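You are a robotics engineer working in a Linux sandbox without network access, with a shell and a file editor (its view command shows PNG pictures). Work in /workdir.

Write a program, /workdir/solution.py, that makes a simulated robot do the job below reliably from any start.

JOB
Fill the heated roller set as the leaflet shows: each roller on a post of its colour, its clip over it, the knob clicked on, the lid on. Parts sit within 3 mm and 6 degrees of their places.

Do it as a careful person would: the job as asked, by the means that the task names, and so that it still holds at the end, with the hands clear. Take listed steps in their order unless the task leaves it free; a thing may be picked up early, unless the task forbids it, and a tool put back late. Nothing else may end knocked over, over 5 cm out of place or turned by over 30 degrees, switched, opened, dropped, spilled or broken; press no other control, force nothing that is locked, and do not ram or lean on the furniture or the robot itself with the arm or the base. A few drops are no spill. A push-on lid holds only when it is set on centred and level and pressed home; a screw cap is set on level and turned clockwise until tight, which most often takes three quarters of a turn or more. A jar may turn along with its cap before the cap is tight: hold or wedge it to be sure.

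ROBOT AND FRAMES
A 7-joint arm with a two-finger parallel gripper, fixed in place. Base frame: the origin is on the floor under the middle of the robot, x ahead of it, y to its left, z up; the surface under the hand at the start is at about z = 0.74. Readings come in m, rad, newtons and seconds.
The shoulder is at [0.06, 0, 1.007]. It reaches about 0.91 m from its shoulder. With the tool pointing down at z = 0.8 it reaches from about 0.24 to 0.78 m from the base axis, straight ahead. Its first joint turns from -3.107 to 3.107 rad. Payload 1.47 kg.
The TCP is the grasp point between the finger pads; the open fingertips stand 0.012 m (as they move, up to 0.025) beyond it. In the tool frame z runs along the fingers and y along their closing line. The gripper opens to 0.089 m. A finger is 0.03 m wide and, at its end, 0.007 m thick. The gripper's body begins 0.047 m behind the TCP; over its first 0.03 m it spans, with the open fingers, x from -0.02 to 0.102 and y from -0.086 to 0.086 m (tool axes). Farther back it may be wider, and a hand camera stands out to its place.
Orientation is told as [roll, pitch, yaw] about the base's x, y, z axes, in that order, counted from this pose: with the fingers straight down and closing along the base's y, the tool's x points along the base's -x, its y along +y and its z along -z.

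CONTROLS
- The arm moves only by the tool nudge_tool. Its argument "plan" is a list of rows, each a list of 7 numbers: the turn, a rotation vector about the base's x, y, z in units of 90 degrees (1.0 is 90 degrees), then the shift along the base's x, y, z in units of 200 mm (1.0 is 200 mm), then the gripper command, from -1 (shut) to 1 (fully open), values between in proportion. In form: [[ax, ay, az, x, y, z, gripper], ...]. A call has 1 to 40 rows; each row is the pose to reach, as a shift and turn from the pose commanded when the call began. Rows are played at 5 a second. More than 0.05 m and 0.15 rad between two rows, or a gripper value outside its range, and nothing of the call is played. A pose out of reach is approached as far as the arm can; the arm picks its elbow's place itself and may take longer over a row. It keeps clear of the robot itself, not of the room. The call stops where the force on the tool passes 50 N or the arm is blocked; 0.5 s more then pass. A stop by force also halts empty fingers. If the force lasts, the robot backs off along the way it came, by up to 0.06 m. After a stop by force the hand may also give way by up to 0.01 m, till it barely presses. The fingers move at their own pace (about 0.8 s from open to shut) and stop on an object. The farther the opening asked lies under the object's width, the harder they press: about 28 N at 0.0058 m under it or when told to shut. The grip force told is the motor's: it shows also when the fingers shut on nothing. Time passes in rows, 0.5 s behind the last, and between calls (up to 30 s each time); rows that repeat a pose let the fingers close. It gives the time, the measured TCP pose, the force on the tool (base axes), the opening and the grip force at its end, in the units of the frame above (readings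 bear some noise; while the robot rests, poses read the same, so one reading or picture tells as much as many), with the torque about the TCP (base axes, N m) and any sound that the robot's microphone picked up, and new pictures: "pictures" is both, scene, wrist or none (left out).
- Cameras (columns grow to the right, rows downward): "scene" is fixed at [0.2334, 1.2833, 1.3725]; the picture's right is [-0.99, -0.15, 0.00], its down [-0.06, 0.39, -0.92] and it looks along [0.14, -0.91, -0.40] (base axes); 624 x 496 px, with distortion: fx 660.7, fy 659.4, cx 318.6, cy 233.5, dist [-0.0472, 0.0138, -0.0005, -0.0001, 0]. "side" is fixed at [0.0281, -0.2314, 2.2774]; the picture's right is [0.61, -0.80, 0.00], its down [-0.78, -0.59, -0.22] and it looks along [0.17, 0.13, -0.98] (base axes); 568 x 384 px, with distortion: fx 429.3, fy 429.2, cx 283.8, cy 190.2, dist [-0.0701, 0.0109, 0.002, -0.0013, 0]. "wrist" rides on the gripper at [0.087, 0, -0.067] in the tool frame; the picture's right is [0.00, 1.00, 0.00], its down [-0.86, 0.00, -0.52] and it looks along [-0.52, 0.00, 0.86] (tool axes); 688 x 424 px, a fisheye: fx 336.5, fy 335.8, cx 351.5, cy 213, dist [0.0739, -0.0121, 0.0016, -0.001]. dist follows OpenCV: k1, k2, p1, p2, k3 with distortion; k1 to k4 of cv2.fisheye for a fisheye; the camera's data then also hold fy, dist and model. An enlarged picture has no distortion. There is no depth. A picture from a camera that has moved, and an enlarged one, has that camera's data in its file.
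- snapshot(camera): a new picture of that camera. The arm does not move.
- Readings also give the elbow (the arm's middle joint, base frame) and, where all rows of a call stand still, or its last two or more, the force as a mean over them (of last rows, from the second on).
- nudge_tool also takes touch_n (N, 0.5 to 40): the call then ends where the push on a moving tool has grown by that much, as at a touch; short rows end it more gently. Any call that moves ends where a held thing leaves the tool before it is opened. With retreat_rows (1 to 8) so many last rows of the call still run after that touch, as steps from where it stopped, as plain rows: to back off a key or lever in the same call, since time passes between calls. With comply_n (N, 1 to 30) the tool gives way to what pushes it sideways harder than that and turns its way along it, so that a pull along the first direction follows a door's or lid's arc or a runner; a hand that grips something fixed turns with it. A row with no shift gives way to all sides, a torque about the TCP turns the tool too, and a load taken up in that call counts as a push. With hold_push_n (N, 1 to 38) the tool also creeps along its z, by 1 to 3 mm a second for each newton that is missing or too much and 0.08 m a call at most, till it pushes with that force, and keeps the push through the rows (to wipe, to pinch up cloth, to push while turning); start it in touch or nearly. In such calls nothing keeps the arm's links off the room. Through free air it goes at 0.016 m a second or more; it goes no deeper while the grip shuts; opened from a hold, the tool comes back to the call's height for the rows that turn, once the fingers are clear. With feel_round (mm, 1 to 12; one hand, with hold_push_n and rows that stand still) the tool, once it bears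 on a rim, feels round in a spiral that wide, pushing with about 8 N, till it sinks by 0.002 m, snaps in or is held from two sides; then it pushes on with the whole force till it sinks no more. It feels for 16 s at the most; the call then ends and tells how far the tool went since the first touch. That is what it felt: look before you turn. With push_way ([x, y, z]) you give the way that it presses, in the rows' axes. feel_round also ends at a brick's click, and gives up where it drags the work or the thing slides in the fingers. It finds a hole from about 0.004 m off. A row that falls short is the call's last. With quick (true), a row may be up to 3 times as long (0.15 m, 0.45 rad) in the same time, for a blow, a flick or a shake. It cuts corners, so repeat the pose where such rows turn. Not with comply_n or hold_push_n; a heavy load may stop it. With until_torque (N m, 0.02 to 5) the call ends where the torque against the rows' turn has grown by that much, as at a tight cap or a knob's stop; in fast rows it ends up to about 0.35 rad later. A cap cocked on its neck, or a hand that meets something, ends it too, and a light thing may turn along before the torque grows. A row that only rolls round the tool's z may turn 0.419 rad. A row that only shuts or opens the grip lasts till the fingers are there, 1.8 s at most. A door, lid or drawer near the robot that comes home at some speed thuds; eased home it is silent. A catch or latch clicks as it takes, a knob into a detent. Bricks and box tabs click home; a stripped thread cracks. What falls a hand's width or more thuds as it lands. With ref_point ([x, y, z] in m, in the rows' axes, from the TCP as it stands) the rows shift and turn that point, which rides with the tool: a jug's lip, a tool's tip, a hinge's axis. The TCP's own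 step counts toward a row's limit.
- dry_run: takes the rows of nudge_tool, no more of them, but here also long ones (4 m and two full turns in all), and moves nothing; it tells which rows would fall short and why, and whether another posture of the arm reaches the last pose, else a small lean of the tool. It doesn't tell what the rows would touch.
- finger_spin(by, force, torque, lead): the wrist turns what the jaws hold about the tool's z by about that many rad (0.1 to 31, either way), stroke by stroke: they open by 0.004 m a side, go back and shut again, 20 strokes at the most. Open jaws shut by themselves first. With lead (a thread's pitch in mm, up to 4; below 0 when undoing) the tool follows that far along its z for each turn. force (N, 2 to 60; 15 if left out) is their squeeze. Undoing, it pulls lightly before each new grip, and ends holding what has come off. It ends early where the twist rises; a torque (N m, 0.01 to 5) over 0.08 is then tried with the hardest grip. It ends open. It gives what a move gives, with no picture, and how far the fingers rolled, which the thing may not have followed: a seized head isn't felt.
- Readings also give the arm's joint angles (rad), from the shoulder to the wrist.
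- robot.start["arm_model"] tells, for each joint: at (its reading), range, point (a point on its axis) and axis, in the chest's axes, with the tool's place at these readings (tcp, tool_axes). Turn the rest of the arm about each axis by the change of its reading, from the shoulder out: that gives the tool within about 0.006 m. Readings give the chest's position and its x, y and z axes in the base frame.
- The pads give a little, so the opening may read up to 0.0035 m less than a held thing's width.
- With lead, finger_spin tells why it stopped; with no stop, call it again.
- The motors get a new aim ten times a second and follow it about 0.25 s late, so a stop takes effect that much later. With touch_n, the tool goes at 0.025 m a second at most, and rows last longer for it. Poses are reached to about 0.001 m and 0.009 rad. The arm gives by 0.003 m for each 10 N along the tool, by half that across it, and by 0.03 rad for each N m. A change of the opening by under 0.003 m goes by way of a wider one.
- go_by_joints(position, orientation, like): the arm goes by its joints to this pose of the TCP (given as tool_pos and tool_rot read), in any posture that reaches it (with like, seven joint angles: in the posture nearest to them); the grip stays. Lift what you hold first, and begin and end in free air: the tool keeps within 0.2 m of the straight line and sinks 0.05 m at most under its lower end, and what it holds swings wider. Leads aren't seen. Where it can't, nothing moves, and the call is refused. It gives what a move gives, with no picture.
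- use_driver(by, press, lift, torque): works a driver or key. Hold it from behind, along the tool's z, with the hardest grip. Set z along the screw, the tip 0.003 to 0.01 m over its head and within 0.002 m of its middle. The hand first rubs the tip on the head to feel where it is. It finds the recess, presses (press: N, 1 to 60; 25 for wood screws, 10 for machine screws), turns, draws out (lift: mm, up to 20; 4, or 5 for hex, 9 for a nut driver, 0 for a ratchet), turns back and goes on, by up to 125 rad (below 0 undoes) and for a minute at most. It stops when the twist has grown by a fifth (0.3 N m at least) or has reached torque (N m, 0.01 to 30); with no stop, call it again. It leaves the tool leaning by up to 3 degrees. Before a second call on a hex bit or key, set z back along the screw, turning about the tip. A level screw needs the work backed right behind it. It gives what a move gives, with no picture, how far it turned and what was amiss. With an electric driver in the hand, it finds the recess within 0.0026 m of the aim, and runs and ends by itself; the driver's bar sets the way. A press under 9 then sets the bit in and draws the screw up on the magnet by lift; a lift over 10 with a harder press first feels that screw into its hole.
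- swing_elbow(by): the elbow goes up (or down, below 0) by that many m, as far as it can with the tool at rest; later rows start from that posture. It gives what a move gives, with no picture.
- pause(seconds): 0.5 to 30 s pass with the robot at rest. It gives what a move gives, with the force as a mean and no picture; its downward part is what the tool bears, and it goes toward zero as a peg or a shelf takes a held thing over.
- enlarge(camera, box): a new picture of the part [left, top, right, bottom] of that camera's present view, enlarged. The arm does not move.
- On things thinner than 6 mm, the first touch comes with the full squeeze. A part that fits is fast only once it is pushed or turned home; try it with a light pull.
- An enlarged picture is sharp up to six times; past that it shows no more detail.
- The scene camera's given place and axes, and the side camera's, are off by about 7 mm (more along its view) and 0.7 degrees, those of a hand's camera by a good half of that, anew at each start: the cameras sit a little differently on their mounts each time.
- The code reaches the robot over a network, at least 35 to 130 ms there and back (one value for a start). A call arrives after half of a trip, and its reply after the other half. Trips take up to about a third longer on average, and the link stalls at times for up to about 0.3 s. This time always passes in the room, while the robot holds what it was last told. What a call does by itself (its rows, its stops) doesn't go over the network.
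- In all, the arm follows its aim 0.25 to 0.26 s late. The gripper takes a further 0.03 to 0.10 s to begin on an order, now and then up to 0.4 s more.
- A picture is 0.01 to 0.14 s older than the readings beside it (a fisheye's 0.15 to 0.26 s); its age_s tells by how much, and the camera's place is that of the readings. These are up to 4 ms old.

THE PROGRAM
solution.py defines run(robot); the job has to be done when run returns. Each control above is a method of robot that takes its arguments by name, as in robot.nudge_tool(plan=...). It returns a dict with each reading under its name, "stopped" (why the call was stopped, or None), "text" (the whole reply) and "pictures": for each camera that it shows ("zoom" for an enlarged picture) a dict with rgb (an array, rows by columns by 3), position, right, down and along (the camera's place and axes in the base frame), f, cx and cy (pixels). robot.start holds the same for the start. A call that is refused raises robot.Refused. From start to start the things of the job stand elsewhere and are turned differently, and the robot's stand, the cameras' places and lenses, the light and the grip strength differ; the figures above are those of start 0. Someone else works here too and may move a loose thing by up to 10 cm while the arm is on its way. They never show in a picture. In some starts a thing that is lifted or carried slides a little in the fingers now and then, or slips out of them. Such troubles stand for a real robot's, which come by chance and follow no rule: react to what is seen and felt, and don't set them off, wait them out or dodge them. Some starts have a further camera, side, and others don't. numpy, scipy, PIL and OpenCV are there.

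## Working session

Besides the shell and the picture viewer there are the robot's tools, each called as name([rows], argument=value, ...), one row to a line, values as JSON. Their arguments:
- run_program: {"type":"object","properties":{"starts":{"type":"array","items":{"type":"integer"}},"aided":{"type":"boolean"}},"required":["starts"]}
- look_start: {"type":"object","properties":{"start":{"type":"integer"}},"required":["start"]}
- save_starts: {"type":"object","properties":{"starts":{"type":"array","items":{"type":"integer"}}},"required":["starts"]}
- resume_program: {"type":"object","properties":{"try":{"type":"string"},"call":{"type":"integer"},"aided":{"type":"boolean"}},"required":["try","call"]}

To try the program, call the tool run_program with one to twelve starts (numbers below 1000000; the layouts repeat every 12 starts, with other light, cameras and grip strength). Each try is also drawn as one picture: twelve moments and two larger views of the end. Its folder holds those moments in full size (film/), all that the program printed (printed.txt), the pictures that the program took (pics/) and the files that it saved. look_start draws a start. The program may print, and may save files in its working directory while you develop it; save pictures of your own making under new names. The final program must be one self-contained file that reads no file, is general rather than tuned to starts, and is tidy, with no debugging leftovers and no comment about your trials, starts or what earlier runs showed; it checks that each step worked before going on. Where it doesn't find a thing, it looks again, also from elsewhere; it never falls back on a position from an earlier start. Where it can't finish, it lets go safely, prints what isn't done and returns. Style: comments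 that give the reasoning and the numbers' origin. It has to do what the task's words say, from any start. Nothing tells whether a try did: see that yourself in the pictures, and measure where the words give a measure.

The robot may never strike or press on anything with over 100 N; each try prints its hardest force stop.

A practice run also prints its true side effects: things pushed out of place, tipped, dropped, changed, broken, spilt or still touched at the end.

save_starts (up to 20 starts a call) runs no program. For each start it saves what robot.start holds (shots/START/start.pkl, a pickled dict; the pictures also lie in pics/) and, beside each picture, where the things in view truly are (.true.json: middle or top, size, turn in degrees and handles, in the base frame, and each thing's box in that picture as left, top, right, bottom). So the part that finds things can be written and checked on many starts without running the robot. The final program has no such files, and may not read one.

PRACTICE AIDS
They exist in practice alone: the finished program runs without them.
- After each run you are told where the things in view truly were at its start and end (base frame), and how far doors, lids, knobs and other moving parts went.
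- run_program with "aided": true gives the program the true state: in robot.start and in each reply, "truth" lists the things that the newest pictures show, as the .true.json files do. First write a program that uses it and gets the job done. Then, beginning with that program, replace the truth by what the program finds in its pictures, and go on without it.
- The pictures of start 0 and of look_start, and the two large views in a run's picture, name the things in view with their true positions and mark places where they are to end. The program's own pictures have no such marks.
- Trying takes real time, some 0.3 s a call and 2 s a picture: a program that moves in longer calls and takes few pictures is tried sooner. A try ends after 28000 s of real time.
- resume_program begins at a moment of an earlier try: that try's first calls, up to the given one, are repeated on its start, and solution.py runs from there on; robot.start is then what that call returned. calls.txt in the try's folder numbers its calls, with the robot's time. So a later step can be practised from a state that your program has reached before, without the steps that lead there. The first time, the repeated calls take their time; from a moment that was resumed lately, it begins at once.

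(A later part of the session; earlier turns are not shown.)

```bash
cd /workdir && cat src/c_view.py
```

```text
# ---------------------------------------------------------------- pictures

def sample(image, pixels):
    """Bilinear values of a one-channel image at (..., 2) pixels."""
    h, w = image.shape
    x, y = np.clip(pixels[..., 0], 0, w - 1.001), np.clip(pixels[..., 1], 0, h - 1.001)
    i, j = y.astype(int), x.astype(int)
    a, b = y - i, x - j
    return ((1 - a) * ((1 - b) * image[i, j] + b * image[i, j + 1])
            + a * ((1 - b) * image[i + 1, j] + b * image[i + 1, j + 1]))


def disc(radius):
    return cv2.getStructuringElement(cv2.MORPH_ELLIPSE, (2 * radius + 1, 2 * radius + 1))


def camera_pose(picture):
    u, _, vt = np.linalg.svd(np.column_stack([picture[k] for k in ("right", "down", "along")]))
    return Pose(u @ vt, picture["position"])


class Camera:
    """What is known of the hand's camera: its told mount, the error of that, and its colour cast."""

    def __init__(self, picture, tool):
        self.mount = tool.inverse() @ camera_pose(picture)
        self.error = Pose()
        self.gain = np.ones(3, np.float32)

    def balance(self, views, heater):
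        """Scales the colour channels till the heater's white panel is grey."""
        panel = heater.out(lattice([-0.08, -0.112, PANEL_Z], [0.08, -0.08, PANEL_Z], 0.004).reshape(-1, 3))
        colours = []
        for view in views:
            pixels = view.project(panel)
            columns, rows = pixels[view.shows(pixels)].astype(int).T
            colours.append(view.map("smooth")[rows, columns] / self.gain + 1)
            view.forget()
        colours = np.concatenate(colours)
        self.gain = np.median(colours[:, 1:2] / colours, axis=0).astype(np.float32)


class View:
    """One picture of the hand's camera, plain (fisheye) or enlarged (pinhole)."""

    def __init__(self, picture, camera, opening):
        self.rgb = np.ascontiguousarray(picture["rgb"])
        self.height, self.width = self.rgb.shape[:2]
        self.camera, self.opening = camera, opening
        self.given = camera_pose(picture)
        self.tool = self.given @ camera.mount.inverse()
        self.focal = np.array([picture["f"], picture.get("fy", picture["f"])])
        self.centre = np.array([picture["cx"], picture["cy"]]) - 0.5  # told from the first pixel's corner
        self.dist = np.array(picture["dist"], float) if picture.get("model") == "fisheye" else None
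        self._maps = {}

    @property
    def pose(self):
        return self.given @ self.camera.error

    def _bend(self, angle):
        a2, k = angle * angle, self.dist
        return angle * (1 + a2 * (k[0] + a2 * (k[1] + a2 * (k[2] + a2 * k[3]))))

    def project(self, points):
        local = self.pose.into(points)
        xy, z = local[..., :2], local[..., 2:]
        if self.dist is None:
            return xy / np.maximum(z, 1e-3) * self.focal + self.centre
        r = np.maximum(np.linalg.norm(xy, axis=-1, keepdims=True), 1e-9)
        return xy / r * self._bend(np.minimum(np.arctan2(r, z), 1.5)) * self.focal + self.centre

    def rays(self, pixels):
        xy = (np.asarray(pixels, float) - self.centre) / self.focal
        r = np.maximum(np.linalg.norm(xy, axis=-1, keepdims=True), 1e-9)
        angles = np.linspace(0, 1.5, 300)
        angle = np.arctan(r) if self.dist is None else np.interp(r, self._bend(angles), angles)
        return np.concatenate([xy / r * np.sin(angle), np.cos(angle)], -1) @ self.pose.R.T

    def pixel_size(self, point):
        return np.linalg.norm(point - self.pose.p) / self.focal[0]

    def largest_span(self, length):
        """How many pixels a length can take up on things that stand on the table."""
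        return length * self.focal[0] / max(self.pose.p[2] - TABLE - 0.1, 0.08)

    def shows(self, pixels, past_fingers=True):
        inside = ((pixels >= 3) & (pixels <= [self.width - 4, self.height - 4])).all(-1)
        return inside & (sample(self.map("clear"), pixels) > 0.99) if past_fingers else inside

    def map(self, name, colour=None):
        if (name, colour) not in self._maps:
            make = getattr(self, "_" + name)
            self._maps[name, colour] = make(colour) if colour else make()
        return self._maps[name, colour]

    def forget(self):
        self._maps = {}

    def covered_by(self, clouds):
        """1 inside the outline of any of these convex clouds of points."""
        cover = np.zeros((self.height, self.width), np.uint8)
        for cloud in clouds:
            cv2.fillConvexPoly(cover, cv2.convexHull(np.clip(self.project(cloud), -2e4, 2e4).astype(np.int32)), 1)
        return cover

    def _clear(self):
        """Zero where the fingers, or the fisheye's black corners, hide the room."""
        cube = lattice([-1, -1, -1], [1, 1, 1], 1).reshape(-1, 3)
        fingers = list(zip(*hand_boxes(self.opening)))[:FINGER_BOXES]
        clear = 1 - self.covered_by([self.tool.out(centre + cube * (half + 0.001)) for centre, half in fingers])
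        if self.dist is not None:
            rows, columns = np.ogrid[:self.height, :self.width]
            clear[np.hypot(columns - self.centre[0], rows - self.centre[1]) > 1.13 * self.focal[0]] = 0
        return clear

    def _smooth(self):
        return cv2.GaussianBlur(self.rgb.astype(np.float32), (0, 0), 0.8) * self.camera.gain

    def _grey(self):
        return self.map("smooth").mean(2)

    def _tint(self, colour):
        """High on things of this colour and linear in the light, so its steepest fall marks their
        outline. Table, wood, greys and shadows all lie on one line from yellow to blue; the weights
        measure the way across that line, teal to one side, pink and purple to the other."""
        if colour == "clear":  # the lid lays a bluish veil over what is behind it
            return np.log(self.map("smooth") + 12) @ np.array([-200, 0, 200], np.float32)
        if colour not in COLOURS:
            return -self.map("smooth")[..., 0]
        across = self.map("smooth") @ np.array([0.86, -1.37, 0.51], np.float32)
        return -across if colour == "teal" else across

    def _mask(self, colour):
        """1 where this colour is, at about half the saturation of its palest part."""
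        red, green, blue = np.moveaxis(self.map("smooth"), 2, 0)
        grey = self.map("grey")
        if colour not in COLOURS:
            plain = np.abs(self.map("tint", "pink")) < 0.13 * (grey + 12)
            if colour == "slate":
                return (plain & (red < 0.62 * np.percentile(red[::4, ::4], 80))).astype(np.uint8)
            # Knob and handle are darker than all round them. Unlike a shadow, their sheen is bluish.
            around = ndimage.grey_closing(red, int(self.largest_span(0.045)))
            return (plain & (red < around * np.where(blue > red, 0.74, 0.52))).astype(np.uint8)
        strong = self.map("tint", colour) > 0.13 * (grey + 12)
        if colour == "teal":
            return (strong & (blue > 0.8 * green)).astype(np.uint8)
        bluish = blue - green > 0.9 * (red - green)
        return (strong & (bluish if colour == "purple" else ~bluish & (blue > 0.93 * green))).astype(np.uint8)

    def _filled(self, colour):
        """The mask with bores and slots filled in."""
        mask = self.map("mask", colour).copy()
        contours, tree = cv2.findContours(mask, cv2.RETR_CCOMP, cv2.CHAIN_APPROX_SIMPLE)
        largest = self.largest_span(0.02) ** 2
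        holes = [c for c, t in zip(contours, tree[0] if contours else ()) if t[3] >= 0 and cv2.contourArea(c) < largest]
        return cv2.drawContours(mask, holes, -1, 1, -1)

    def _known(self, colour):
        """1 where a thing of this colour would show: not behind the fingers or other coloured parts."""
        others = sum(self.map("mask", c) for c in COLOURS if c != colour)
        others = cv2.dilate(cv2.morphologyEx(others, cv2.MORPH_OPEN, np.ones((3, 3))), np.ones((3, 3)))
        return self.map("clear") * (others == 0)


# ---------------------------------------------------------------- fitting shapes to pictures

def find_outline(thing, view, reach, others=()):
    """Looks across the thing's expected outline, up to `reach` (m) to each side, for its edge.
    Gives the outline points that found one, the normals of the planes of sight through those edges,
    and how many points were looked for."""
    eye = view.pose.p
    outline = thing.shape.fine_outline if view.pixel_size(thing.pose.p) < 0.0004 else thing.shape.outline
    points, normal, along = outline(thing.pose.into(eye))
    points, normal, along = thing.pose.out(points), normal @ thing.pose.R.T, along @ thing.pose.R.T
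    pixels = view.project(points)
    keep = view.shows(pixels)
    sight = unit(thing.pose.p - eye)
    for other in others:
        apart = other.pose.p - eye
        if np.linalg.norm(apart - sight * (apart @ sight)) > 0.05 + np.linalg.norm(thing.shape.half):
            continue
        if other.colour == thing.colour and np.linalg.norm(other.pose.p - thing.pose.p) < 0.01:
            continue  # the thing itself
        hides = (np.linalg.norm(points - eye, axis=1) > np.linalg.norm(apart) - 0.01) | (other.colour == thing.colour)
        for offset in (-0.0015, 0.0015):
            keep &= ~(hides & other.hits(eye, points + offset * normal - eye))
    points, normal, along, pixels = points[keep], normal[keep], along[keep], pixels[keep]
    if not len(points):
        return points, normal, 0
    tangent = unit(view.project(points + 1e-4 * along) - pixels)
    across = tangent[:, ::-1] * [1, -1]
    across *= np.sign(((view.project(points + 1e-4 * normal) - pixels) * across).sum(1))[:, None]

    span = max(reach / view.pixel_size(thing.pose.p), 2.0)
    step = max(0.5, span / 16)
    offsets = np.arange(-np.ceil(span / step) - 6, np.ceil(span / step) + 7) * step
    lines = pixels[:, None] + offsets[:, None] * across[:, None]
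    fall = -ndimage.gaussian_filter1d(sample(view.map("tint", thing.colour), lines), 1.0, axis=1, order=1)
    leaves = np.ones_like(fall[:, 12:])
    if thing.colour != "clear":
        mask = sample(view.map("mask", thing.colour), lines)
        leaves = np.maximum(mask[:, :-12], mask[:, 3:-9]) - np.minimum(mask[:, 12:], mask[:, 9:-3])
    merit = fall[:, 6:-6] * (0.15 + np.maximum(leaves, 0)) * np.exp(-0.7 * (offsets[6:-6] / span) ** 2)
    best, rows = merit.argmax(1), np.arange(len(points))
    around = best[:, None] + 6 + np.arange(-4, 5)
    peak = fall[rows, best + 6]
    weights = np.maximum(fall[rows[:, None], around] - 0.5 * peak[:, None], 0) + 1e-9
    edge = pixels + ((weights * offsets[around]).sum(1) / weights.sum(1))[:, None] * across
    found = (leaves[rows, best] > 0.5) & (peak > 0.7 * step)
    plane = unit(np.cross(view.rays(edge), along))
    plane *= np.sign((plane * normal).sum(1))[:, None]
    return points[found], plane[found], len(points)


def edge_weights(errors, view, point, reach):
    """Edges are good to about half a pixel, the camera's place to 0.15 mm; far ones count less."""
    noise = np.hypot(0.5 * view.pixel_size(point), 0.00015)
    return 1 / (noise ** 2 * (1 + (errors / max(noise, reach / 5)) ** 2) ** 2)


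FREE = np.array([0.01, 0.01, 0.01, 0.3, 0.3, 0.3])
LEVEL = np.array([0.01, 0.01, 0.01, 1e-6, 1e-6, 0.3])
ON_TABLE = np.array([0.003, 0.003, 1e-6, 1e-6, 1e-6, 0.03])


def refine(pose, pieces, views, reaches, slack=FREE, others=()):
    """Moves a pose till the outlines of its pieces (things in its frame) lie on the pictures' edges.
    `slack` is how far it may be expected to shift and turn along each of its own axes. Also gives
    the share of the outline that has an edge on it."""
    first, support = pose, 0.0
    for reach in reaches:
        found, sought = [], 0
        for view in views:
            for piece in pieces:
                points, planes, count = find_outline(piece.at(pose @ piece.pose), view, reach, others)
                found.append((view, pose.into(points), planes))
                sought += count
        for _ in range(3):
            gone = first.inverse() @ pose
            A, b = np.diag(slack ** -2.0), -np.r_[gone.p, rotvec_of(gone.R)] / slack ** 2
            close = 0
            for view, local, planes in found:
                errors = ((pose.out(local) - view.pose.p) * planes).sum(1)
                normals = planes @ pose.R
                J = np.hstack([normals, np.cross(local, normals)])
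                weighted = J.T * edge_weights(errors, view, pose.p, reach) / 8  # neighbours err alike
                A, b = A + weighted @ J, b - weighted @ errors
                close += (np.abs(errors) < 0.0006 + 0.7 * view.pixel_size(pose.p)).sum()
            pose = pose.nudged(np.linalg.solve(A, b))
        support = close / max(sought, 30)
    return pose, support


class Evidence:
    """Lines of sight round a place, each marked as showing a colour or not."""

    def __init__(self, views, colour, place, radius, explained=(), count=22, held=False):
        self.eyes, self.rays, self.marks = [], [], []
        ticks = np.linspace(-1, 1, count)
        disc = np.stack(np.meshgrid(ticks, ticks, 0), -1).reshape(-1, 3)
        disc = disc[np.linalg.norm(disc, axis=1) <= 1] * radius
        for view in views:
            eye = view.pose.p
            points = place + disc @ axes_from(place - eye, [0.3, 0.8, 0.1]).T
            pixels, rays = view.project(points), unit(points - eye)
            known = view.shows(pixels)
            if not held:
                known &= sample(view.map("known", colour), pixels) > 0.5
            for thing in explained:
                if thing.colour == colour and np.linalg.norm(thing.pose.p - place) < 0.25:
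                    known &= ~thing.hits(eye, rays)
                if thing.kind in ("body", "lid"):
                    nearer = points - np.array([0.02, 0.035, 0.05, 0.08, 0.12])[:, None, None] * rays
                    known &= (thing.whole()[-1].distance(nearer) > 0).all(0)
            if known.mean() > 0.2:
                self.eyes.append(eye)
                self.rays.append(rays[known].astype(np.float32))
                self.marks.append(sample(view.map("filled", colour), pixels[known]).astype(np.float32))

    def count(self, shape, R, p):
        """For each pose: how many marked and unmarked lines of sight the shape covers."""
        marked, covered = np.zeros(len(p)), np.zeros(len(p))
        for eye, rays, marks in zip(self.eyes, self.rays, self.marks):
            hit = shape.hits(((eye - p)[:, None] @ R).astype(np.float32), rays @ R.astype(np.float32))
            marked += hit @ marks
            covered += hit.sum(1)
        return marked, covered - marked

    def climb(self, shape, R, p, spread, rng, rounds=6):
        """From many poses, breeds the one whose silhouette covers the marks best. `spread` is the
        first round's scatter: shift and turn about the base's axes, and spin about the shape's own."""
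        for i in range(rounds + 1):
            marked, unmarked = self.count(shape, R, p)
            best = np.argsort(unmarked - marked)[:6]
            if i == rounds:
                return Pose(R[best[0]], p[best[0]])
            steps = rng.normal(size=(72, 7)) * spread * 0.72 ** i
            steps[:6] = 0
            parents = np.tile(best, 12)
            p = p[parents] + steps[:, :3]
            R = (Rotation.from_rotvec(steps[:, 3:6]).as_matrix() @ R[parents]
                 @ Rotation.from_rotvec(steps[:, 6:] * UP).as_matrix())


def upright(pose):
    return Pose(axes_from(UP, pose.R[:, 1]), pose.p)


def top_up(pose):
    """Rollers and clips are alike at both ends: call the higher one the top."""
    return pose if pose.R[2, 2] >= 0 else Pose(pose.R * [-1, 1, -1], pose.p)


def coverage(thing, views, others):
    """How many lines of sight through the thing show its colour, and how many don't."""
    evidence = Evidence(views, thing.colour, thing.pose.p, np.linalg.norm(thing.shape.half), others)
    return np.ravel(evidence.count(thing.shape, thing.pose.R[None], thing.pose.p[None]))


def settle(thing, views, others, reaches=(0.004, 0.002, 0.0015)):
    """Refines a thing's pose and rates it from 0 to 1: its outline must lie on edges, and its
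    inside must have its colour."""
    pieces = thing.at(Pose()).whole()
    pose, support = refine(thing.pose, pieces, views, (0.008,) * (thing.kind == "lid") + reaches, FREE, others)
    pose = top_up(pose)
    if thing.kind != "lid" and angle_between(pose.R[:, 2], UP) < 0.09:
        pose, support = refine(upright(pose), pieces, views, reaches[-1:], LEVEL, others)
    fitted = thing.found_at(pose)
    marked, unmarked = coverage(fitted, views, others)
    fitted.match = support * (marked / max(marked + unmarked, 20)) ** 2
    return fitted


def recognise(views, colour, kinds, place, others, rng):
    """The best of all ways that one of these kinds of part could stand, lie or lean near a place."""
    evidence = Evidence(views, colour, place, 0.03 if kinds == ("knob",) else 0.052, others)
    guesses = []
    for kind in kinds:
        shape = SHAPES[kind, colour]
        for tilt, wobble in [(0.0, 0.0)] if kind == "lid" else [(0.0, 0.0), (0.7, 0.25), (np.pi / 2, 0.06)]:
            angles = rng.uniform(-np.pi, np.pi, (160, 3))
            angles[:, 1] = tilt
            R = Rotation.from_euler("ZYZ", angles).as_matrix()
            p = place + rng.normal(size=(160, 3)) * 0.006
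            spread = np.array([0.004, 0.004, 0.004, wobble, wobble, 0.2, 0.5 * (kind == "clip")])
            pose = evidence.climb(shape, R, p, spread, rng)
            (marked,), (unmarked,) = evidence.count(shape, pose.R[None], pose.p[None])
            guesses.append((marked - unmarked, Thing(kind, colour, shape, pose)))
    top = max(gain for gain, _ in guesses)
    return max((settle(thing, views, others) for gain, thing in guesses if gain >= top - 0.25 * abs(top)),
               key=lambda thing: thing.match)


def best_views(views, place, count=5):
    """The views that show a place, nearest first."""
    showing = [v for v in views if v.shows(v.project(place + 0.012 * CORNERS)).mean() > 0.7]
    return sorted(showing, key=lambda v: np.linalg.norm(v.pose.p - place))[:count]


def occupied(views, colours, grid, known):
    """For each colour, the grid points where nearly all the views that could tell show it. A view
    can't tell behind a known thing of that colour, nor, for low points, behind the heater."""
    votes, voters = np.zeros((2, len(colours), len(grid)), np.uint8)
    for view in views:
        pixels = np.concatenate([np.round(view.project(part)).astype(np.int32) for part in np.array_split(grid, 40)])
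        inside = np.flatnonzero(view.shows(pixels, past_fingers=False))
        columns, rows = pixels[inside].T
        screened = view.covered_by([t.cloud() for t in known if t.kind == "body"])[rows, columns]
        screened &= grid[inside, 2] < TABLE + 0.04
        for i, colour in enumerate(colours):
            taken = cv2.dilate(view.covered_by([t.cloud() for t in known if t.colour == colour]), disc(2))
            solid = cv2.erode(cv2.dilate(view.map("filled", colour), disc(4)), disc(3))[rows, columns]
            tells = (view.map("known", colour) > taken)[rows, columns] & (solid >= screened)
            voters[i, inside] += tells
            votes[i, inside] += tells * solid
    return {c: grid[(votes[i] >= 2) & (votes[i] >= 0.74 * voters[i])] for i, c in enumerate(colours)}


def explain(views, colour, kinds, points, known, rng):
    """Accounts for a cloud of occupied points by parts, the bulkiest lump first."""
    found = []
    for thing in known:
        points = points[thing.distance(points) > 0.008]
    for _ in range(16):
        if not len(points):
            break
        bulk = cKDTree(points).query_ball_point(points, 0.02, return_length=True)
        if bulk.max() < 8:
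            break
        apart = np.linalg.norm(points - points[bulk.argmax()], axis=1)
        place = points[apart < 0.035].mean(0)
        thing = recognise(best_views(views, place), colour, kinds, place, known + found, rng)
        keep = apart > 0.02
        if thing.match > 0.3 and all(other.distance(thing.cloud()).min() > -0.008 for other in known + found):
            found.append(thing)
            keep = (apart > 0.01) & (thing.distance(points) > 0.008)
        points = points[keep]
    return found


GRIP_SLACK = np.array([0.006, 0.001, 0.006, 0.004, 0.1, 0.1])  # the pads fix y, and the turn about x


def locate_in_hand(held, view, others, rng):
    """Where a held thing (tool frame) really is. It may have slid along the pads, swivelled between
    them or rolled."""
    def fit(guess):
        slack = GRIP_SLACK * dict(knob=0.2, lid=[1, 1, 1, 1, 1, 0.2]).get(held.kind, 1)  # little of the knob shows
        reaches = (0.01,) * (held.kind == "lid") + (0.004, 0.002, 0.001, 0.001)
        pose, support = refine(view.tool, guess.whole(), [view], reaches, slack, others)
        fitted = held.found_at(view.tool.inverse() @ pose @ guess.pose)
        fitted.match = support
        return fitted

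    def slipped(x, z, swivel, roll):
        return Pose().nudged([x, 0, z, 0, swivel, 0]) @ held.pose.nudged([0, 0, 0, 0, 0, roll])

    close = fit(held)
    if close.match > 0.8 or held.kind == "knob":
        return close
    if held.kind == "lid":
        slips = [(x, 0, swivel, 0) for x in (-0.012, 0, 0.012) for swivel in (-0.3, -0.15, 0, 0.15, 0.3)]
    else:
        evidence = Evidence([view], held.colour, view.tool.out(held.pose.p), 0.06, others, count=36, held=True)
        spread, slips = np.array([0.008, 0.008, 0.3, 0.3 * (held.kind == "clip")]), np.zeros((1, 4))
        for scale in (1.0, 0.5, 0.25, 0.12):
            slips = slips[rng.integers(len(slips), size=300)] + rng.normal(size=(300, 4)) * spread * scale
            poses = [view.tool @ slipped(*slip) for slip in slips]
            marked, unmarked = evidence.count(held.shape, np.array([p.R for p in poses]), np.array([p.p for p in poses]))
            slips = slips[np.argsort(unmarked - marked)[:6]]
    far = max((fit(held.at(slipped(*slip))) for slip in slips), key=lambda thing: thing.match)
    return far if far.match > close.match + 0.1 else close


def circle_centre(points):
    """The centre of the circle in the x-y plane that most of these points lie on."""
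    weights = np.ones(len(points))
    for _ in range(8):
        terms = np.column_stack([2 * points[:, :2], np.ones(len(points))]) * weights[:, None]
        centre = np.linalg.lstsq(terms, (points ** 2).sum(1) * weights, rcond=None)[0] * [1, 1, 0]
        radii = np.linalg.norm(points - centre, axis=1)
        weights = 1 / (1 + ((radii - np.median(radii)) / 0.0003) ** 2)
    return centre


def locate_on_roller(clip, view):
    """Where a clip on its roller really is, or None if there is none. Seen from straight above, the
    outline of the two is round about the roller's bore in the gap, and steps out at the clip's tips."""
    rim, step = clip.pose.nudged([*clip.shape.half * UP, 0, 0, 0]), 0.0001
    angles = np.radians(np.arange(-180, 180, 0.5))
    rays, radii = heading(angles - np.pi / 2), np.arange(0.003, clip.shape.radius + 0.005, step)

    def borders(centre):
        """Along each ray from a centre, where the colour begins and where it ends."""
        points = rim.out(centre + radii[:, None] * rays[:, None])
        coloured = sample(view.map("mask", clip.colour), view.project(points)) > 0.5
        coloured = cv2.medianBlur(coloured.astype(np.uint8), 9)
        return radii[coloured.argmax(1)], radii[::-1][coloured[:, ::-1].argmax(1)]

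    bore = circle_centre(borders(np.zeros(3))[0][:, None] * rays)
    reach = borders(bore)[1]
    beyond_roller = np.percentile(reach, 12) + 0.0006
    wall = reach > beyond_roller
    if wall.mean() < 0.5 or abs(np.median(reach[wall]) - clip.shape.radius) > 0.0018:
        return None
    rise = ndimage.correlate1d(1.0 * wall, np.sign(np.arange(-70, 71)), mode="wrap")
    tips = bore + beyond_roller * rays[[rise.argmax(), rise.argmin()]]
    back = ndimage.minimum_filter1d(wall, 35, mode="wrap")
    centre = circle_centre(bore + reach[back, None] * rays[back])
    front = unit(tips - centre).sum(0)
    print("   ring", round(wall.mean(), 2), np.round(bore[:2] * 1e3, 1), np.round(centre[:2] * 1e3, 1), round(np.degrees(np.arctan2(front[0], -front[1])), 1), round(np.degrees(angle_between(*tips - centre))))  #D
    return clip.at(clip.pose.nudged([*centre, 0, 0, np.arctan2(front[0], -front[1])]))
```

```bash
cd /workdir && cat src/d_world.py
```

```text
# ---------------------------------------------------------------- the heater

def spot_heater(view, centre, span, height, yaws):
    """Searches one view, redrawn as from above, for the heater's pattern: three rows of colour on a
    dark deck with a light rim. Gives the best pose and its score, 1 at most."""
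    cell = 0.003
    ground = lattice([*(centre[:2] - span - 0.15), height], [*(centre[:2] + span + 0.15), height], cell)[:, :, 0]
    pixels = view.project(ground)
    seen = view.shows(pixels)
    maps = {c: (sample(view.map("filled" if c in COLOURS else "mask", c), pixels) * seen).astype(np.float32)
            for c in COLOURS + ("slate",)}
    maps["deck"] = np.minimum(sum(maps.values()), 1)
    maps["rim"] = (seen - maps["deck"]).astype(np.float32)
    patch = lattice([-0.15, -0.15, 0], [0.15, 0.15, 0], cell)[:, :, 0]
    best = (-1.0, None)
    for yaw in yaws:
        local = patch @ turn(yaw * UP)
        from_deck = DECK.distance(local * [1, 1, 0] + DECK.pose.p * UP)
        shapes = {c: np.any([d.distance(local) < 0.001 for d in DISCS if d.colour == c], 0) for c in COLOURS}
        shapes["deck"] = from_deck < 0
        shapes["rim"] = (from_deck > 0.003) & (BODY.distance(local * [1, 1, 0] + BODY.pose.p * UP) < 0)
        score = 1.0
        for name, shape in shapes.items():
            share = cv2.matchTemplate(maps[name], (shape / shape.sum()).astype(np.float32), cv2.TM_CCORR)
            score = score * np.maximum(share, 0) ** (1 / 3 if name in COLOURS else 1)
        i, j = np.unravel_index(score.argmax(), score.shape)
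        if score[i, j] > best[0]:
            best = (float(score[i, j]), Pose(turn(yaw * UP), ground[i + len(patch) // 2, j + len(patch) // 2]))
    return best[::-1]


def placed(pose, things):
    return [thing.at(pose @ thing.pose) for thing in things]


def calibrate(camera, heater, views):
    """The camera sits some millimetres off its told place. Seen from all sides, the heater's discs
    agree on one place only with the right correction: solve for both together."""
    own = []
    for view in views:
        pose, score = spot_heater(view, heater.p, 0.03, heater.p[2], yaw_of(heater) + np.arange(-2, 3) * 0.035)
        if score > 0.15:
            pose, support = refine(pose, DISCS, [view], (0.005, 0.003, 0.0015), LEVEL, placed(pose, POSTS))
            if support > 0.6:
                own.append((view, pose))
    if len(own) < 3:
        return heater, np.inf
    slack = np.r_[LEVEL * [1, 1, 0.2, 1, 1, 1], [0.008] * 3, [0.012] * 3]
    for _ in range(2):
        found = []
        for view, pose in own:
            for disc in placed(pose, DISCS):
                points, planes, _ = find_outline(disc, view, 0.0012, placed(pose, POSTS))
                found.append((view, pose.into(points), planes @ view.pose.R))
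        for reach in (0.2, 0.05, 0.005, 0.001, 0.001):
            A, b, left = np.diag(slack ** -2.0), np.zeros(12), []
            for view, local, planes in found:
                seen_from = view.pose.inverse() @ heater
                points, normals = seen_from.out(local), planes @ seen_from.R
                errors = (points * planes).sum(1)
                J = np.hstack([normals, np.cross(local, normals), -planes, -np.cross(points, planes)])
                weighted = J.T * edge_weights(errors, view, heater.p, reach)
                A, b = A + weighted @ J, b - weighted @ errors
                left.append(errors)
            step = np.linalg.solve(A, b)
            heater, camera.error = heater.nudged(step[:6]), camera.error.nudged(step[6:])
        own = [(view, heater) for view, _ in own]
    return heater, float(np.median(np.abs(np.concatenate(left))))


# ---------------------------------------------------------------- the rest of the table

def find_leaflet(views, rng):
    """The leaflet leans on an easel. Its print, matched between views, gives points on its front.
    Gives a list with a block in its place, or an empty one."""
    finder, features = cv2.SIFT_create(1500), []
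    for view in views:
        grey = cv2.normalize(cv2.cvtColor(view.rgb, cv2.COLOR_RGB2GRAY), None, 0, 255, cv2.NORM_MINMAX)
        keys, descriptors = finder.detectAndCompute(grey, view.map("clear"))
        if len(keys) > 2:
            features.append((view.pose.p, view.rays([key.pt for key in keys]), descriptors))
    points = [np.empty((0, 3))]
    for i, (eye_a, rays_a, descriptors_a) in enumerate(features):
        for eye_b, rays_b, descriptors_b in features[i + 1:i + 3]:
            in_plane = np.abs(unit(np.cross(rays_a, eye_b - eye_a)) @ rays_b.T) < 0.004
            likeness = unit(descriptors_a) @ unit(descriptors_b).T
            a = np.flatnonzero((likeness * in_plane).max(1) > np.maximum(likeness.max(1) - 0.01, 0.85))
            u, v = rays_a[a], rays_b[(likeness * in_plane)[a].argmax(1)]
            normal = np.cross(u, v)
            depth = (np.cross(eye_b - eye_a, v) * normal).sum(1) / ((normal ** 2).sum(1) + 1e-9)
            points.append(eye_a + depth[:, None] * u)
    points = np.concatenate(points)
    points = points[(np.abs(points[:, 2] - TABLE - 0.2) < 0.185) & (np.linalg.norm(points[:, :2], axis=1) < 1.3)]
    best = np.zeros(len(points), bool)
    for _ in range(1500 if len(points) > 30 else 0):
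        a, b, c = points[rng.choice(len(points), 3, replace=False)]
        normal = unit(np.cross(b - a, c - a))
        on_plane = np.abs((points - a) @ normal) < 0.004
        if 0.1 < abs(normal[2]) < 0.85 and on_plane.sum() > best.sum():
            best = on_plane
    points = points[best]
    if len(points) < 30:
        return []
    points = points[cKDTree(points).query(points, 8)[0][:, -1] < 0.06]
    normal = np.linalg.svd(points - points.mean(0), full_matrices=False)[2][2]
    front = Pose(axes_from(normal * np.sign(normal[2]), UP), points.mean(0))
    across = front.into(points)[:, 0]
    foot = (TABLE - front.p[2]) / front.R[2, 1]
    middle = [(across.min() + across.max()) / 2, foot + LEAFLET.half[1], -LEAFLET.half[2]]
    return [Thing("leaflet", "white", LEAFLET, front @ Pose(p=middle))]


def find_boards(views):
    """The height of the ground in each cell of the map: the table, or a board where it looks like
    wood. Red less blue is about 0.06 of the brightness on the table and 0.34 on wood."""
    ground = lattice([*MAP_LOW + 0.0015, TABLE + BOARD], [*MAP_HIGH - 0.001, TABLE + BOARD], 4 * CELL)[:, :, 0]
    votes = np.zeros(ground.shape[:2])
    for view in views:
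        pixels, smooth = view.project(ground), view.map("smooth")
        warmth = (smooth[..., 0] - smooth[..., 2]) / (view.map("grey") + 12)
        bare = sum(view.map("mask", colour) for colour in COLOURS + ("dark",)) == 0
        votes += view.shows(pixels) * sample(np.sign(warmth - 0.21) * bare, pixels)
    wood = cv2.morphologyEx((votes > 0).astype(np.uint8), cv2.MORPH_OPEN, disc(3))
    wood = cv2.morphologyEx(wood, cv2.MORPH_CLOSE, disc(8))
    return np.float32(TABLE + BOARD * np.kron(wood, np.ones((4, 4), np.uint8)))


class Table:
    """What is known of the table: the heater with its filled seats, the loose parts, the rest."""

    def __init__(self, heater, views, rng):
        self.rng = rng
        self.leaflet, self.ground = find_leaflet(views, rng), find_boards(views)
        self.loose, self.filled = [], []
        self.move_heater(heater)
        self.take_stock(views)
        self.level_places = self._level_places()

    def _level_places(self):
        """Points 0.035 clear of a board's edge. They lie among the things that stand on the table,
        and so on the table."""
        outline = np.concatenate([t.cloud() for t in self.loose + self.assembly[:1]])[:, :2].astype(np.float32)
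        hull = cv2.convexHull(outline)
        places = lattice([*outline.min(0), 0], [*outline.max(0), 0], 0.015).reshape(-1, 3)
        places = places[[cv2.pointPolygonTest(hull, p[:2].tolist(), True) > 0.04 for p in places]]
        around = np.array([self.ground[cells(places + 0.035 * heading(a))] for a in np.arange(12) * np.pi / 6])
        places[:, 2] = around[0]
        return places[np.ptp(around, axis=0) < 0.001]

    def move_heater(self, pose):
        self.heater, self.assembly = pose, placed(pose, [BODY, DECK, SHAFT] + POSTS + self.filled)

    def mark(self, seat, filled):
        self.filled = [s for s in SEATS if (filled if s is seat else s in self.filled)]
        self.move_heater(self.heater)

    def seated(self, seat):
        """The part as it would sit on this seat."""
        return seat.at(self.heater @ seat.pose)

    def things(self):
        return self.leaflet + self.assembly + self.loose

    def others(self, thing=None):
        """All that may hide a thing, or be taken for it."""
        return [t for t in self.assembly + self.loose + placed(self.heater, DISCS) if t is not thing and t.kind != "deck"]

    def free_seats(self, part):
        """The seats for such a part that are empty and, for a clip, have their roller."""
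        rollers = [tuple(seat.pose.p[:2]) for seat in self.filled]
        return [seat for seat in SEATS if seat.like(part) and seat not in self.filled
                and (seat.kind != "clip" or tuple(seat.pose.p[:2]) in rollers)]

    def missing(self, part):
        """How many such parts are unaccounted for."""
        return sum(map(part.like, SEATS)) - sum(map(part.like, self.filled + self.loose))

    def strike_off(self, views, centre, radius):
        """Forgets the loose parts that these views show to have left their places."""
        for thing in [t for t in self.loose if np.linalg.norm((t.pose.p - centre)[:2]) < radius]:
            marked, unmarked = coverage(thing, best_views(views, thing.pose.p, 3), self.others(thing))
            if marked + unmarked > 60 and marked < unmarked:
                print("   gone", thing, np.round(thing.pose.p, 3), marked, unmarked)  #D
                self.loose.remove(thing)

    def _free_space(self, centre, radius):
        """Layer by layer, the points round a place where a loose part could be."""
        low, high = np.maximum(centre[:2] - radius, MAP_LOW), np.minimum(centre[:2] + radius, MAP_HIGH)
        floor = lattice([*low, 0], [*high, 0], 0.006).reshape(-1, 3)
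        floor = floor[(np.linalg.norm((floor - centre)[:, :2], axis=1) < radius) & (np.linalg.norm(floor, axis=1) > 0.2)]
        for height in np.arange(0.008, 0.141, 0.006):
            layer = floor + (TABLE + height) * UP
            layer = layer[self.assembly[0].distance(layer) > 0.003]
            for leaflet in self.leaflet:
                local = leaflet.pose.into(layer)
                layer = layer[(local[:, 2] > 0.014) | (np.abs(local[:, 0]) > LEAFLET.half[0])]
            yield layer.astype(np.float32)

    def take_stock(self, views, centre=np.zeros(3), radius=1.05):
        """Looks in these views, round a point, for all the parts that are unaccounted for."""
        self.strike_off(views, centre, radius - 0.05)
        grid, body = np.concatenate(list(self._free_space(centre, radius))), self.assembly[0]
        wanted = {(seat.kind, seat.colour) for seat in SEATS if self.missing(seat) > 0}
        clouds = occupied(views, sorted({colour for _, colour in wanted}), grid, self.others())
        searches = [(colour, ("roller", "clip"), clouds[colour]) for colour in COLOURS if colour in clouds]
        if ("lid", "dark") in wanted:
            searches.append(("dark", ("lid",), clouds["dark"][np.abs(clouds["dark"][:, 2] - TABLE - 0.095) < 0.018]))
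        if ("knob", "dark") in wanted:
            low_down = (clouds["dark"][:, 2] < TABLE + 0.035) | (body.distance(clouds["dark"]) < 0.03)
            searches.append(("dark", ("knob",), clouds["dark"][low_down]))
        for colour, kinds, points in searches:
            for thing in sorted(explain(views, colour, kinds, points, self.others(), self.rng), key=lambda t: -t.match):
                print("   saw", thing, np.round(thing.pose.p, 4), round(np.degrees(thing.tilt())), round(thing.match, 2), self.missing(thing))  #D
                if self.missing(thing) > 0 and thing.match > 0.5 * (colour == "dark"):  # shadows rate up to 0.4
                    self.loose.append(thing)

    def fit_heater(self, views, held=None):
        """The heater's pose by its deck and its bare discs, or None if it isn't near where it was."""
        covered = [tuple(seat.pose.p[:2]) for seat in self.filled]
        pieces = [DECK] + [mark for mark in DISCS if tuple(mark.pose.p[:2]) not in covered]
        others = [t for t in self.others() if t.kind not in ("body", "disc")] + placed(views[0].tool, [held] * bool(held))
        pose, support = refine(self.heater, pieces, views, (0.005, 0.003, 0.0015, 0.001), ON_TABLE, others)
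        print("   heater", np.round(self.heater.into(pose.p)[:2] * 1e3, 2), round(wrap(yaw_of(pose) - yaw_of(self.heater)) * 1e3, 1), round(support, 2))  #D
        return pose if support > 0.45 else None
```

```bash
cd /workdir && cat src/e_plan.py src/f_arm.py
```

```text
# ---------------------------------------------------------------- room for the hand

CELL = 0.001
MAP_LOW, MAP_HIGH = np.array([-0.4, -1.06]), np.array([1.12, 1.06])  # all that the arm can reach
MARGINS = (0.0015, 0.003, 0.006, 0.012)
CRAMPED = (np.inf, 2.0, 0.8, 0.1, 0.0)  # the cost of a pose, by how many of the margins it keeps
CRUISE = TABLE + 0.145  # the lowest point of hand and load on the way: 0.035 over rollers on their posts


def cells(points):
    last = np.round((MAP_HIGH - MAP_LOW) / CELL) - 1
    return tuple(np.clip(np.rint((points[:, :2] - MAP_LOW) / CELL), 0, last).astype(int).T)


def relief_of(thing):
    """A thing's top as seen from above, once for each margin, and its window in the map."""
    if thing.relief is None:
        pieces = thing.whole()
        cloud = np.concatenate([piece.cloud() for piece in pieces])
        (i0, i1), (j0, j1) = cells(np.array([cloud.min(0) - 0.015, cloud.max(0) + 0.015]))
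        top = cloud[:, 2].max()
        points = lattice([*MAP_LOW + CELL * np.array([i0, j0]), top], [*MAP_LOW + CELL * np.array([i1, j1]), top], CELL)
        heights = np.zeros(points.shape[:2], np.float32)
        points, falling = points.reshape(-1, 3), np.arange(heights.size)
        while len(falling):
            gap = np.min([piece.distance(points[falling]) for piece in pieces], 0)
            heights.flat[falling[gap < 0.0003]] = points[falling[gap < 0.0003], 2]
            points[falling, 2] -= np.maximum(gap, 0.001)
            falling = falling[(gap >= 0.0003) & (points[falling, 2] > cloud[:, 2].min())]
        layers = [cv2.dilate(heights, disc(int(margin / CELL + 0.01))) + margin for margin in MARGINS]
        thing.relief = np.s_[i0:i1 + 1, j0:j1 + 1], np.stack(layers, -1)
    return thing.relief


class Relief:
    """The heights of all that is on the table. What is above them can also be reached from above."""

    def __init__(self, ground, things):
        self.heights = np.repeat(ground[..., None] + np.float32(MARGINS[0]), len(MARGINS), -1)
        for thing in things:
            window, layers = relief_of(thing)
            np.maximum(self.heights[window], layers, out=self.heights[window])

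    def room(self, points):
        """How many of the margins these points keep."""
        return int((self.heights[cells(points)] < points[:, 2:]).all(0).sum())


@functools.lru_cache(None)
def hand_cloud(millimetres):
    """Points on the hand (tool frame) at this opening: close together on the fingers, and with
    3 mm to spare farther up, where its shape is known less well."""
    clouds = []
    for i, (centre, half) in enumerate(zip(*hand_boxes(millimetres / 1000))):
        spare, spacing = (0.0, 0.005 if i % 5 < 2 else 0.009) if i < FINGER_BOXES else (0.003, 0.013)
        cloud = Block(2 * (half + spare), spacing=spacing).cloud
        clouds.append(centre + np.unique(cloud, axis=0))
    return np.concatenate(clouds)


def bulk(opening, held=None):
    """Points on the hand and on what it holds (tool frame)."""
    return np.concatenate([hand_cloud(round(opening * 1000))] + [p.cloud() for p in (held.whole() if held else ())])


def aloft(pose, points):
    """This pose, raised till none of the points (tool frame) is under the cruising height."""
    return pose.shifted(UP * max(CRUISE - pose.out(points)[:, 2].min(), 0))


BOWL = 0.068 * np.concatenate([np.sin(a) * heading(np.linspace(0, 6.28, int(2 + 18 * np.sin(a)))) - np.cos(a) * UP
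                               for a in np.linspace(0, np.pi / 2, 5)])  # the links are about 0.1 thick


def underside(model, joints):
    """Points under the wrist and the forearm, which come low when the hand is tilted."""
    points = model.forward(joints)[1]
    centres = points[5] + np.array([0, 0.2, 0.4, 0.6])[:, None] * (points[3] - points[5])
    return (centres[:, None] + BOWL).reshape(-1, 3)


# ---------------------------------------------------------------- choosing grasps

Grasp = collections.namedtuple("Grasp", "cost tool width opening")  # tool: its pose in the thing's frame
Landing = collections.namedtuple("Landing", "cost pose seat")  # seat is None at a spot on the table
END_OVER_END = np.diag([-1.0, 1.0, -1.0])  # leaves a clip's gap where it is
STEEPEST = np.radians(77)  # the most that the hand is tilted
LET_GO = 0.005  # how much wider than a part the fingers open between its neighbours on the heater
REGRASP = 3.0  # the cost of setting a part down to take it anew


def awkwardness(R):
    """Tilting costs, and more so with the camera underneath, where it sees little."""
    return np.arccos(np.clip(-R[2, 2], -1, 1)) ** 2 + max(-R[2, 0], 0)


def side_grasps(thing):
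    """For each turn of the hand with the pads on the thing's sides: its cost, the width, and the
    tool's poses (thing's frame) at several depths, with their own costs."""
    length, up = thing.shape.length, thing.pose.R[2]
    spins = np.arange(4) * np.pi / 2 if thing.kind == "lid" else np.arange(24) * np.pi / 12
    if thing.kind != "lid" and thing.tilt() > 0.1:
        spins = np.r_[spins, np.arctan2(up[1], up[0]) + np.array([0, np.pi])]  # closing line level
    axis = np.arange(-length / 2, length / 2, 0.001)[:, None] * UP
    for lean in np.radians(np.arange(-165, 181, 15)):
        depths = []
        for along in (0.3, 0.17, 0.04, -0.04, -0.17, -0.3):
            for past in (0.012, 0.007, 0.003, -0.001):
                tip = Pose(tool_axes(0, lean), along * length * UP).nudged([0, 0, past, 0, 0, 0])
                x, _, z = tip.into(axis).T
                contact = 0.001 * ((np.abs(x) < 0.0135) & (np.abs(z + 0.02) < 0.0175)).sum()
                end = np.sign(along)
                to_spare = (end * tip.out([[0.016, 0, 0], [-0.016, 0, 0]])[:, 2]).min() + length / 2
                if contact >= 0.007 and end * np.cos(lean) > -0.01 and to_spare > 0.0035:
                    depths.append((max(1 - contact / 0.021, 0) + 0.1 * (0.3 - abs(along)), tip))
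        depths.sort(key=lambda depth: depth[0])
        for spin in spins if depths else ():
            askew = np.arccos(abs(dict(clip=np.sin(spin), lid=np.cos(spin)).get(thing.kind, 1)))
            if thing.kind == "clip" and askew > 1.06:  # a pad would slip into the gap
                continue
            width = 2 * thing.shape.half[0 if askew > 1.5 else 1]
            yield 1.5 * askew, width, Pose(turn(spin * UP)), depths


def end_grasps(thing):
    """The same with the pads on the two ends of a lying part, to get it out of a tight place."""
    if thing.tilt() < 1.2:
        return
    for end in (UP, -UP):
        R = axes_from([-1, 0, 0], end)
        depths = [(50 * (0.009 - past + abs(aside)), Pose(R, R @ [aside, 0, past]))
                  for aside in (0, 0.008, -0.008) for past in (0.009, 0.003)]
        for lean in np.radians(np.arange(-45, 46, 15)):
            yield 2.0, thing.shape.length, Pose(turn((np.arctan2(*thing.pose.R[2, 1::-1]) + lean) * UP)), depths


class Planner:
    """Chooses how to take a part and where to bring it, for the table as it is now."""

    def __init__(self, arm, table, without=None):
        self.model, self.joints, self.table = arm.model, arm.joints, table
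        self.relief = Relief(table.ground, [thing for thing in table.things() if thing is not without])

    def spots(self):
        """Places on the table to set a part down on, the roomiest first."""
        free = (self.relief.heights[::4, ::4, 0] < TABLE + BOARD + 0.004).astype(np.uint8)
        space = 4 * CELL * cv2.distanceTransform(free, cv2.DIST_L2, 5)
        places = self.table.level_places
        i, j = cells(places)
        away = np.linalg.norm((places - self.model.shoulder)[:, :2], axis=1)
        merit = np.minimum(space[i // 4, j // 4], 0.14) - 0.3 * np.abs(away - 0.48)
        spots = []
        for n in np.argsort(-merit):
            if 0.28 < away[n] < 0.67 and all(np.linalg.norm(places[n] - spot) > 0.07 for spot in spots):
                spots.append(places[n])
            if len(spots) == 6:
                break
        return spots

    def rate(self, pose, opening, held, joints):
        """What a tool pose costs for want of room and in travel from these joint angles, and its posture."""
        hand = bulk(opening)
        cost = CRAMPED[self.relief.room(pose.out(hand))]
        low = self.model.solve(pose) if cost < np.inf else None
        high = None if low is None else self.model.solve(aloft(pose, bulk(opening, held)), low)
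        if high is None or self.relief.room(underside(self.model, low)) < 3:
            return np.inf, None
        return cost + 0.04 * np.abs(high - joints).max() + 0.5 * max(abs(high[6]) - 2.5, 0), high

    def cheapest(self, landings, held, opening, joints, limit):
        best, tool = Landing(limit, None, None), held.pose.inverse()
        rated = [(landing.cost + awkwardness(landing.pose.R @ tool.R), landing) for landing in landings
                 if -(landing.pose.R @ tool.R)[2, 2] > np.cos(STEEPEST)]
        for cost, landing in sorted(rated, key=lambda pair: pair[0]):
            if cost >= best.cost:
                break
            if landing.seat is None:
                footprint = held.at(landing.pose.shifted(0.012 * UP)).whole()[-1].cloud()
                if self.relief.room(footprint) < len(MARGINS):
                    continue
            cost += self.rate(landing.pose @ tool, opening, held, joints)[0]
            if cost < best.cost:
                best = landing._replace(cost=cost)
        return best if best.pose else None

    def on_heater(self, held):
        """The poses in which a held part is on one of its free seats."""
        closing = held.pose.R[1]
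        if abs(closing[2]) > 0.5 or held.kind == "clip" and abs(closing[0]) < np.cos(0.56):
            return []
        yaws = dict(clip=[0.0], lid=[0.0, np.pi]).get(held.kind, np.arange(16) * np.pi / 8)
        if held.kind in ("roller", "knob"):
            yaws = yaws - np.arctan2(closing[1], closing[0])
        ends = [np.eye(3)] if held.colour == "dark" else [np.eye(3), END_OVER_END]
        return [Landing(0.1 * (seat.pose.p[0] != 0), self.table.heater @ seat.pose @ Pose(end @ turn(yaw * UP)), seat)
                for seat in self.table.free_seats(held) for yaw in yaws for end in ends]

    def on_table(self, held):
        """The poses in which it rests at a free spot: on end if the hand can tilt so far, else lying."""
        rests = [(REGRASP, np.eye(3))] + [(REGRASP, END_OVER_END)] * (held.colour != "dark")
        if held.kind == "clip":  # it lies still only with its gap upward
            rests.append((2.4 * REGRASP, axes_from([0, -1, 0], UP).T))
        if held.kind != "lid":
            rests.append((2.6 * REGRASP, axes_from(-held.pose.R[2] * [1, 1, 0] + [1e-6, 0, 0], UP).T))
        for cost, R in rests:
            height = -held.at(Pose(R)).whole()[-1].cloud()[:, 2].min()
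            for n, spot in enumerate(self.spots):
                for yaw in np.arange(12) * np.pi / 6:
                    yield Landing(cost + 0.1 * n, Pose(turn(yaw * UP) @ R, spot + height * UP), None)

    def landing(self, held, width, joints=None, limit=np.inf, seats=True):
        """Where to bring a part that is held so (tool frame): a seat, or a spot for a new grasp."""
        joints = self.joints if joints is None else joints
        best = self.cheapest(self.on_heater(held), held, width + LET_GO, joints, limit) if seats else None
        limit = best.cost if best else limit
        if limit > REGRASP:
            best = self.cheapest(self.on_table(held), held, min(width + 0.016, OPEN), joints, limit) or best
        return best

    def grasp(self, thing, shunned=(), seats=True):
        """The grasp that costs least together with its landing, or None. `shunned` are turns of the
        hand that have failed on this part."""
        options = []
        for cost, width, spin, depths in itertools.chain(side_grasps(thing), end_grasps(thing)):
            R = thing.pose.R @ spin.R @ depths[0][1].R
            if -R[2, 2] > np.cos(STEEPEST) and abs(R[2, 1]) < 0.45:
                cost += awkwardness(R) + sum(1.5 * (np.linalg.norm(R - old) < 0.6) for old in shunned)
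                options.append((cost, width, spin, depths))
        best, weighed = Grasp(np.inf, None, None, None), 0
        for cost, width, spin, depths in sorted(options, key=lambda option: option[0]):
            if cost >= best.cost or best.tool and weighed > 60:
                break
            fits = []
            for (shallow, tip), gap in itertools.product(depths, (0.016, 0.008)):
                if not fits or shallow + CRAMPED[3] < min(fits)[0]:
                    tool, opening = (spin @ tip).nudged([0, 0, -fingertip(width), 0, 0, 0]), min(width + gap, OPEN)
                    reaching = bulk(opening) + (fingertip(width) - fingertip(opening)) * UP
                    room = self.relief.room((thing.pose @ tool).out(reaching))
                    fits += [(shallow + CRAMPED[room], len(fits), shallow, tool, opening)] * (room > 0)
            if not fits or cost + min(fits)[0] >= best.cost:
                continue
            _, _, shallow, tool, opening = min(fits)
            held = thing.at(tool.inverse())
            more, joints = self.rate(thing.pose @ tool, opening, held, self.joints)
            cost += shallow + more
            if cost < best.cost:
                weighed += 1
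                landing = self.landing(held, width, joints, best.cost - cost, seats)
                if landing:
                    best = Grasp(cost + landing.cost, tool, width, opening)
        return best if best.tool else None

    def route(self, goal, points):
        """Postures to pass on the way to `goal`, so that these points (tool frame) stay clear: none,
        one that keeps the way from sagging, or ones with the hand drawn in and up."""
        start = self.joints
        middle = (start + goal) / 2
        level = self.model.solve(aloft(self.model.forward(middle)[0], points), middle)
        drawn_in = [np.r_[joints[0], -0.3, 0, 1.85, 0, 1.6, joints[6]] for joints in (start, goal)]
        for vias in ([], [middle if level is None else level], [(sum(drawn_in) / 2 + middle) / 2], drawn_in[:1], drawn_in[1:]):
            stops = [start, *vias, goal]
            postures = [a + (b - a) * s for a, b in zip(stops, stops[1:]) for s in np.linspace(0.06, 0.94, 14)]
            clouds = (self.model.forward(joints)[0].out(points) for joints in postures)
            if all(cloud[:, 2].min() > CRUISE - 0.018 and self.relief.room(cloud) == len(MARGINS) for cloud in clouds):
                return vias
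        return drawn_in


# ---------------------------------------------------------------- the arm

GAZE_LEAN = 0.43  # a line of sight this far off the fingers' direction passes well clear of them
GAZE = np.array([-np.sin(GAZE_LEAN), 0, np.cos(GAZE_LEAN)])


class Dropped(Exception):
    """The held part has left the fingers."""


class Arm:
    """Moves the hand and takes its pictures."""

    def __init__(self, robot):
        self.robot, self.reply = robot, robot.start
        self.model = Kinematics(robot.start)
        self.aim, self.opening = self.tool, OPEN
        self.held = None  # what is in the hand, in the tool's frame
        self.sounds, self.at_rest = "", True
        self.lens = robot.start["pictures"]["wrist"]
        self.camera = Camera(self.lens, self.tool)

    @property
    def tool(self):
        return Pose(Rotation.from_euler("xyz", self.reply["tool_rot"]).as_matrix() @ TOOL_ZERO, self.reply["tool_pos"])

    @property
    def joints(self):
        return np.array(self.reply["joint angles"])

    @property
    def width(self):
        return self.reply["grip_width"]

    def _take_in(self, reply, aim):
        """Notes a move's outcome. Without an aim, or after a stop, the next move counts from where the tool is."""
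        self.reply, self.at_rest = reply, False
        self.aim = self.tool if aim is None or reply["stopped"] else aim
        self.sounds += str(reply.get("heard") or "")
        if self.held and (self.width < 0.006 or "left the tool" in str(reply["stopped"])):
            raise Dropped

    def move(self, *poses, opening=None, speed=0.2, hold=0, **guards):
        """Goes through the poses in straight lines. False if something stopped it."""
        self.opening = self.opening if opening is None else float(np.clip(opening, 0, OPEN))
        path = [self.aim]
        for pose in poses:
            start = path[-1]
            shift, twist = pose.p - start.p, rotvec_of(pose.R @ start.R.T)
            count = int(max(np.linalg.norm(shift) / (0.2 * speed), np.linalg.norm(twist) / 0.14)) + 1
            path += [Pose(turn(twist * s) @ start.R, start.p + shift * s) for s in np.arange(1, count + 1) / count]
        path = (path[1:] or path) + path[-1:] * hold
        for first in range(0, len(path), 40):
            stretch = path[first:first + 40]
            plan = [np.r_[rotvec_of(pose.R @ self.aim.R.T) / (np.pi / 2), (pose.p - self.aim.p) / 0.2,
                          2 * self.opening / OPEN - 1].tolist() for pose in stretch]
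            reply = self.robot.nudge_tool(plan=plan, **guards)
            arrived = not reply["stopped"] and "out of reach" not in reply["text"]
            self._take_in(reply, stretch[-1] if arrived and "hold_push_n" not in guards else None)
            if not arrived:
                return False
        return True

    def swing(self, pose, goal):
        """Turns all joints evenly to `goal`, the posture for this pose, in hops that are nearly straight."""
        start = self.joints
        hops = int(np.abs((goal - start) / [1.0, 1.2, 2.0, 1.5, 1.5, 1.5, 3.2]).max()) + 1
        for hop in range(hops):
            postures = [start + (goal - start) * (hop + s) / hops for s in np.linspace(0.125, 1, 8)]
            poses = [self.model.forward(joints)[0] for joints in postures]
            if hop == hops - 1:
                poses[-1] = pose
            if not self._go_by_joints(poses[-1], postures[-1]):
                if not self.move(*poses) or np.abs(self.joints - postures[-1]).max() > 0.15:
                    self._go_by_joints(poses[-1], postures[-1])
        self.rest()
        return near(self.tool, pose, 0.01, 0.05)

    def _go_by_joints(self, pose, joints):
        try:
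            reply = self.robot.go_by_joints(
                position=pose.p.tolist(), like=joints.tolist(),
                orientation=Rotation.from_matrix(pose.R @ TOOL_ZERO).as_euler("xyz").tolist())
        except self.robot.Refused:
            return False
        self._take_in(reply, pose)
        return True

    def rest(self):
        """The arm lags by 0.25 s and then creeps in, and a picture is up to 0.26 s old."""
        if not self.at_rest:
            self._take_in(self.robot.pause(seconds=0.8), self.aim)
            self.at_rest = True

    def overview(self):
        self.rest()
        return View(self.robot.snapshot(camera="wrist")["pictures"]["wrist"], self.camera, self.width)

    def close_up(self, points):
        """An enlarged picture of a square that takes in these points, as far as they are in view."""
        self.rest()
        plain = View(self.lens, self.camera, self.width)
        plain.given = self.tool @ self.camera.mount
        size = np.array([plain.width, plain.height])
        pixels = np.clip(plain.project(points), 0, size)
        half = int(np.clip(np.ptp(pixels, axis=0).max() / 2, 60, plain.height // 2))
        middle = np.clip((pixels.min(0) + pixels.max(0)) / 2, half, size - half).astype(int)
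        reply = self.robot.enlarge(camera="wrist", box=np.r_[middle - half, middle + half].tolist())
        return View(reply["pictures"]["zoom"], self.camera, self.width)

    def viewpoint(self, point, distance, yaw, lean):
        """The tool's pose from which the camera sees a point at this distance."""
        R = tool_axes(yaw, lean)
        return Pose(R, point - R @ (self.camera.mount.p + distance * GAZE))
```

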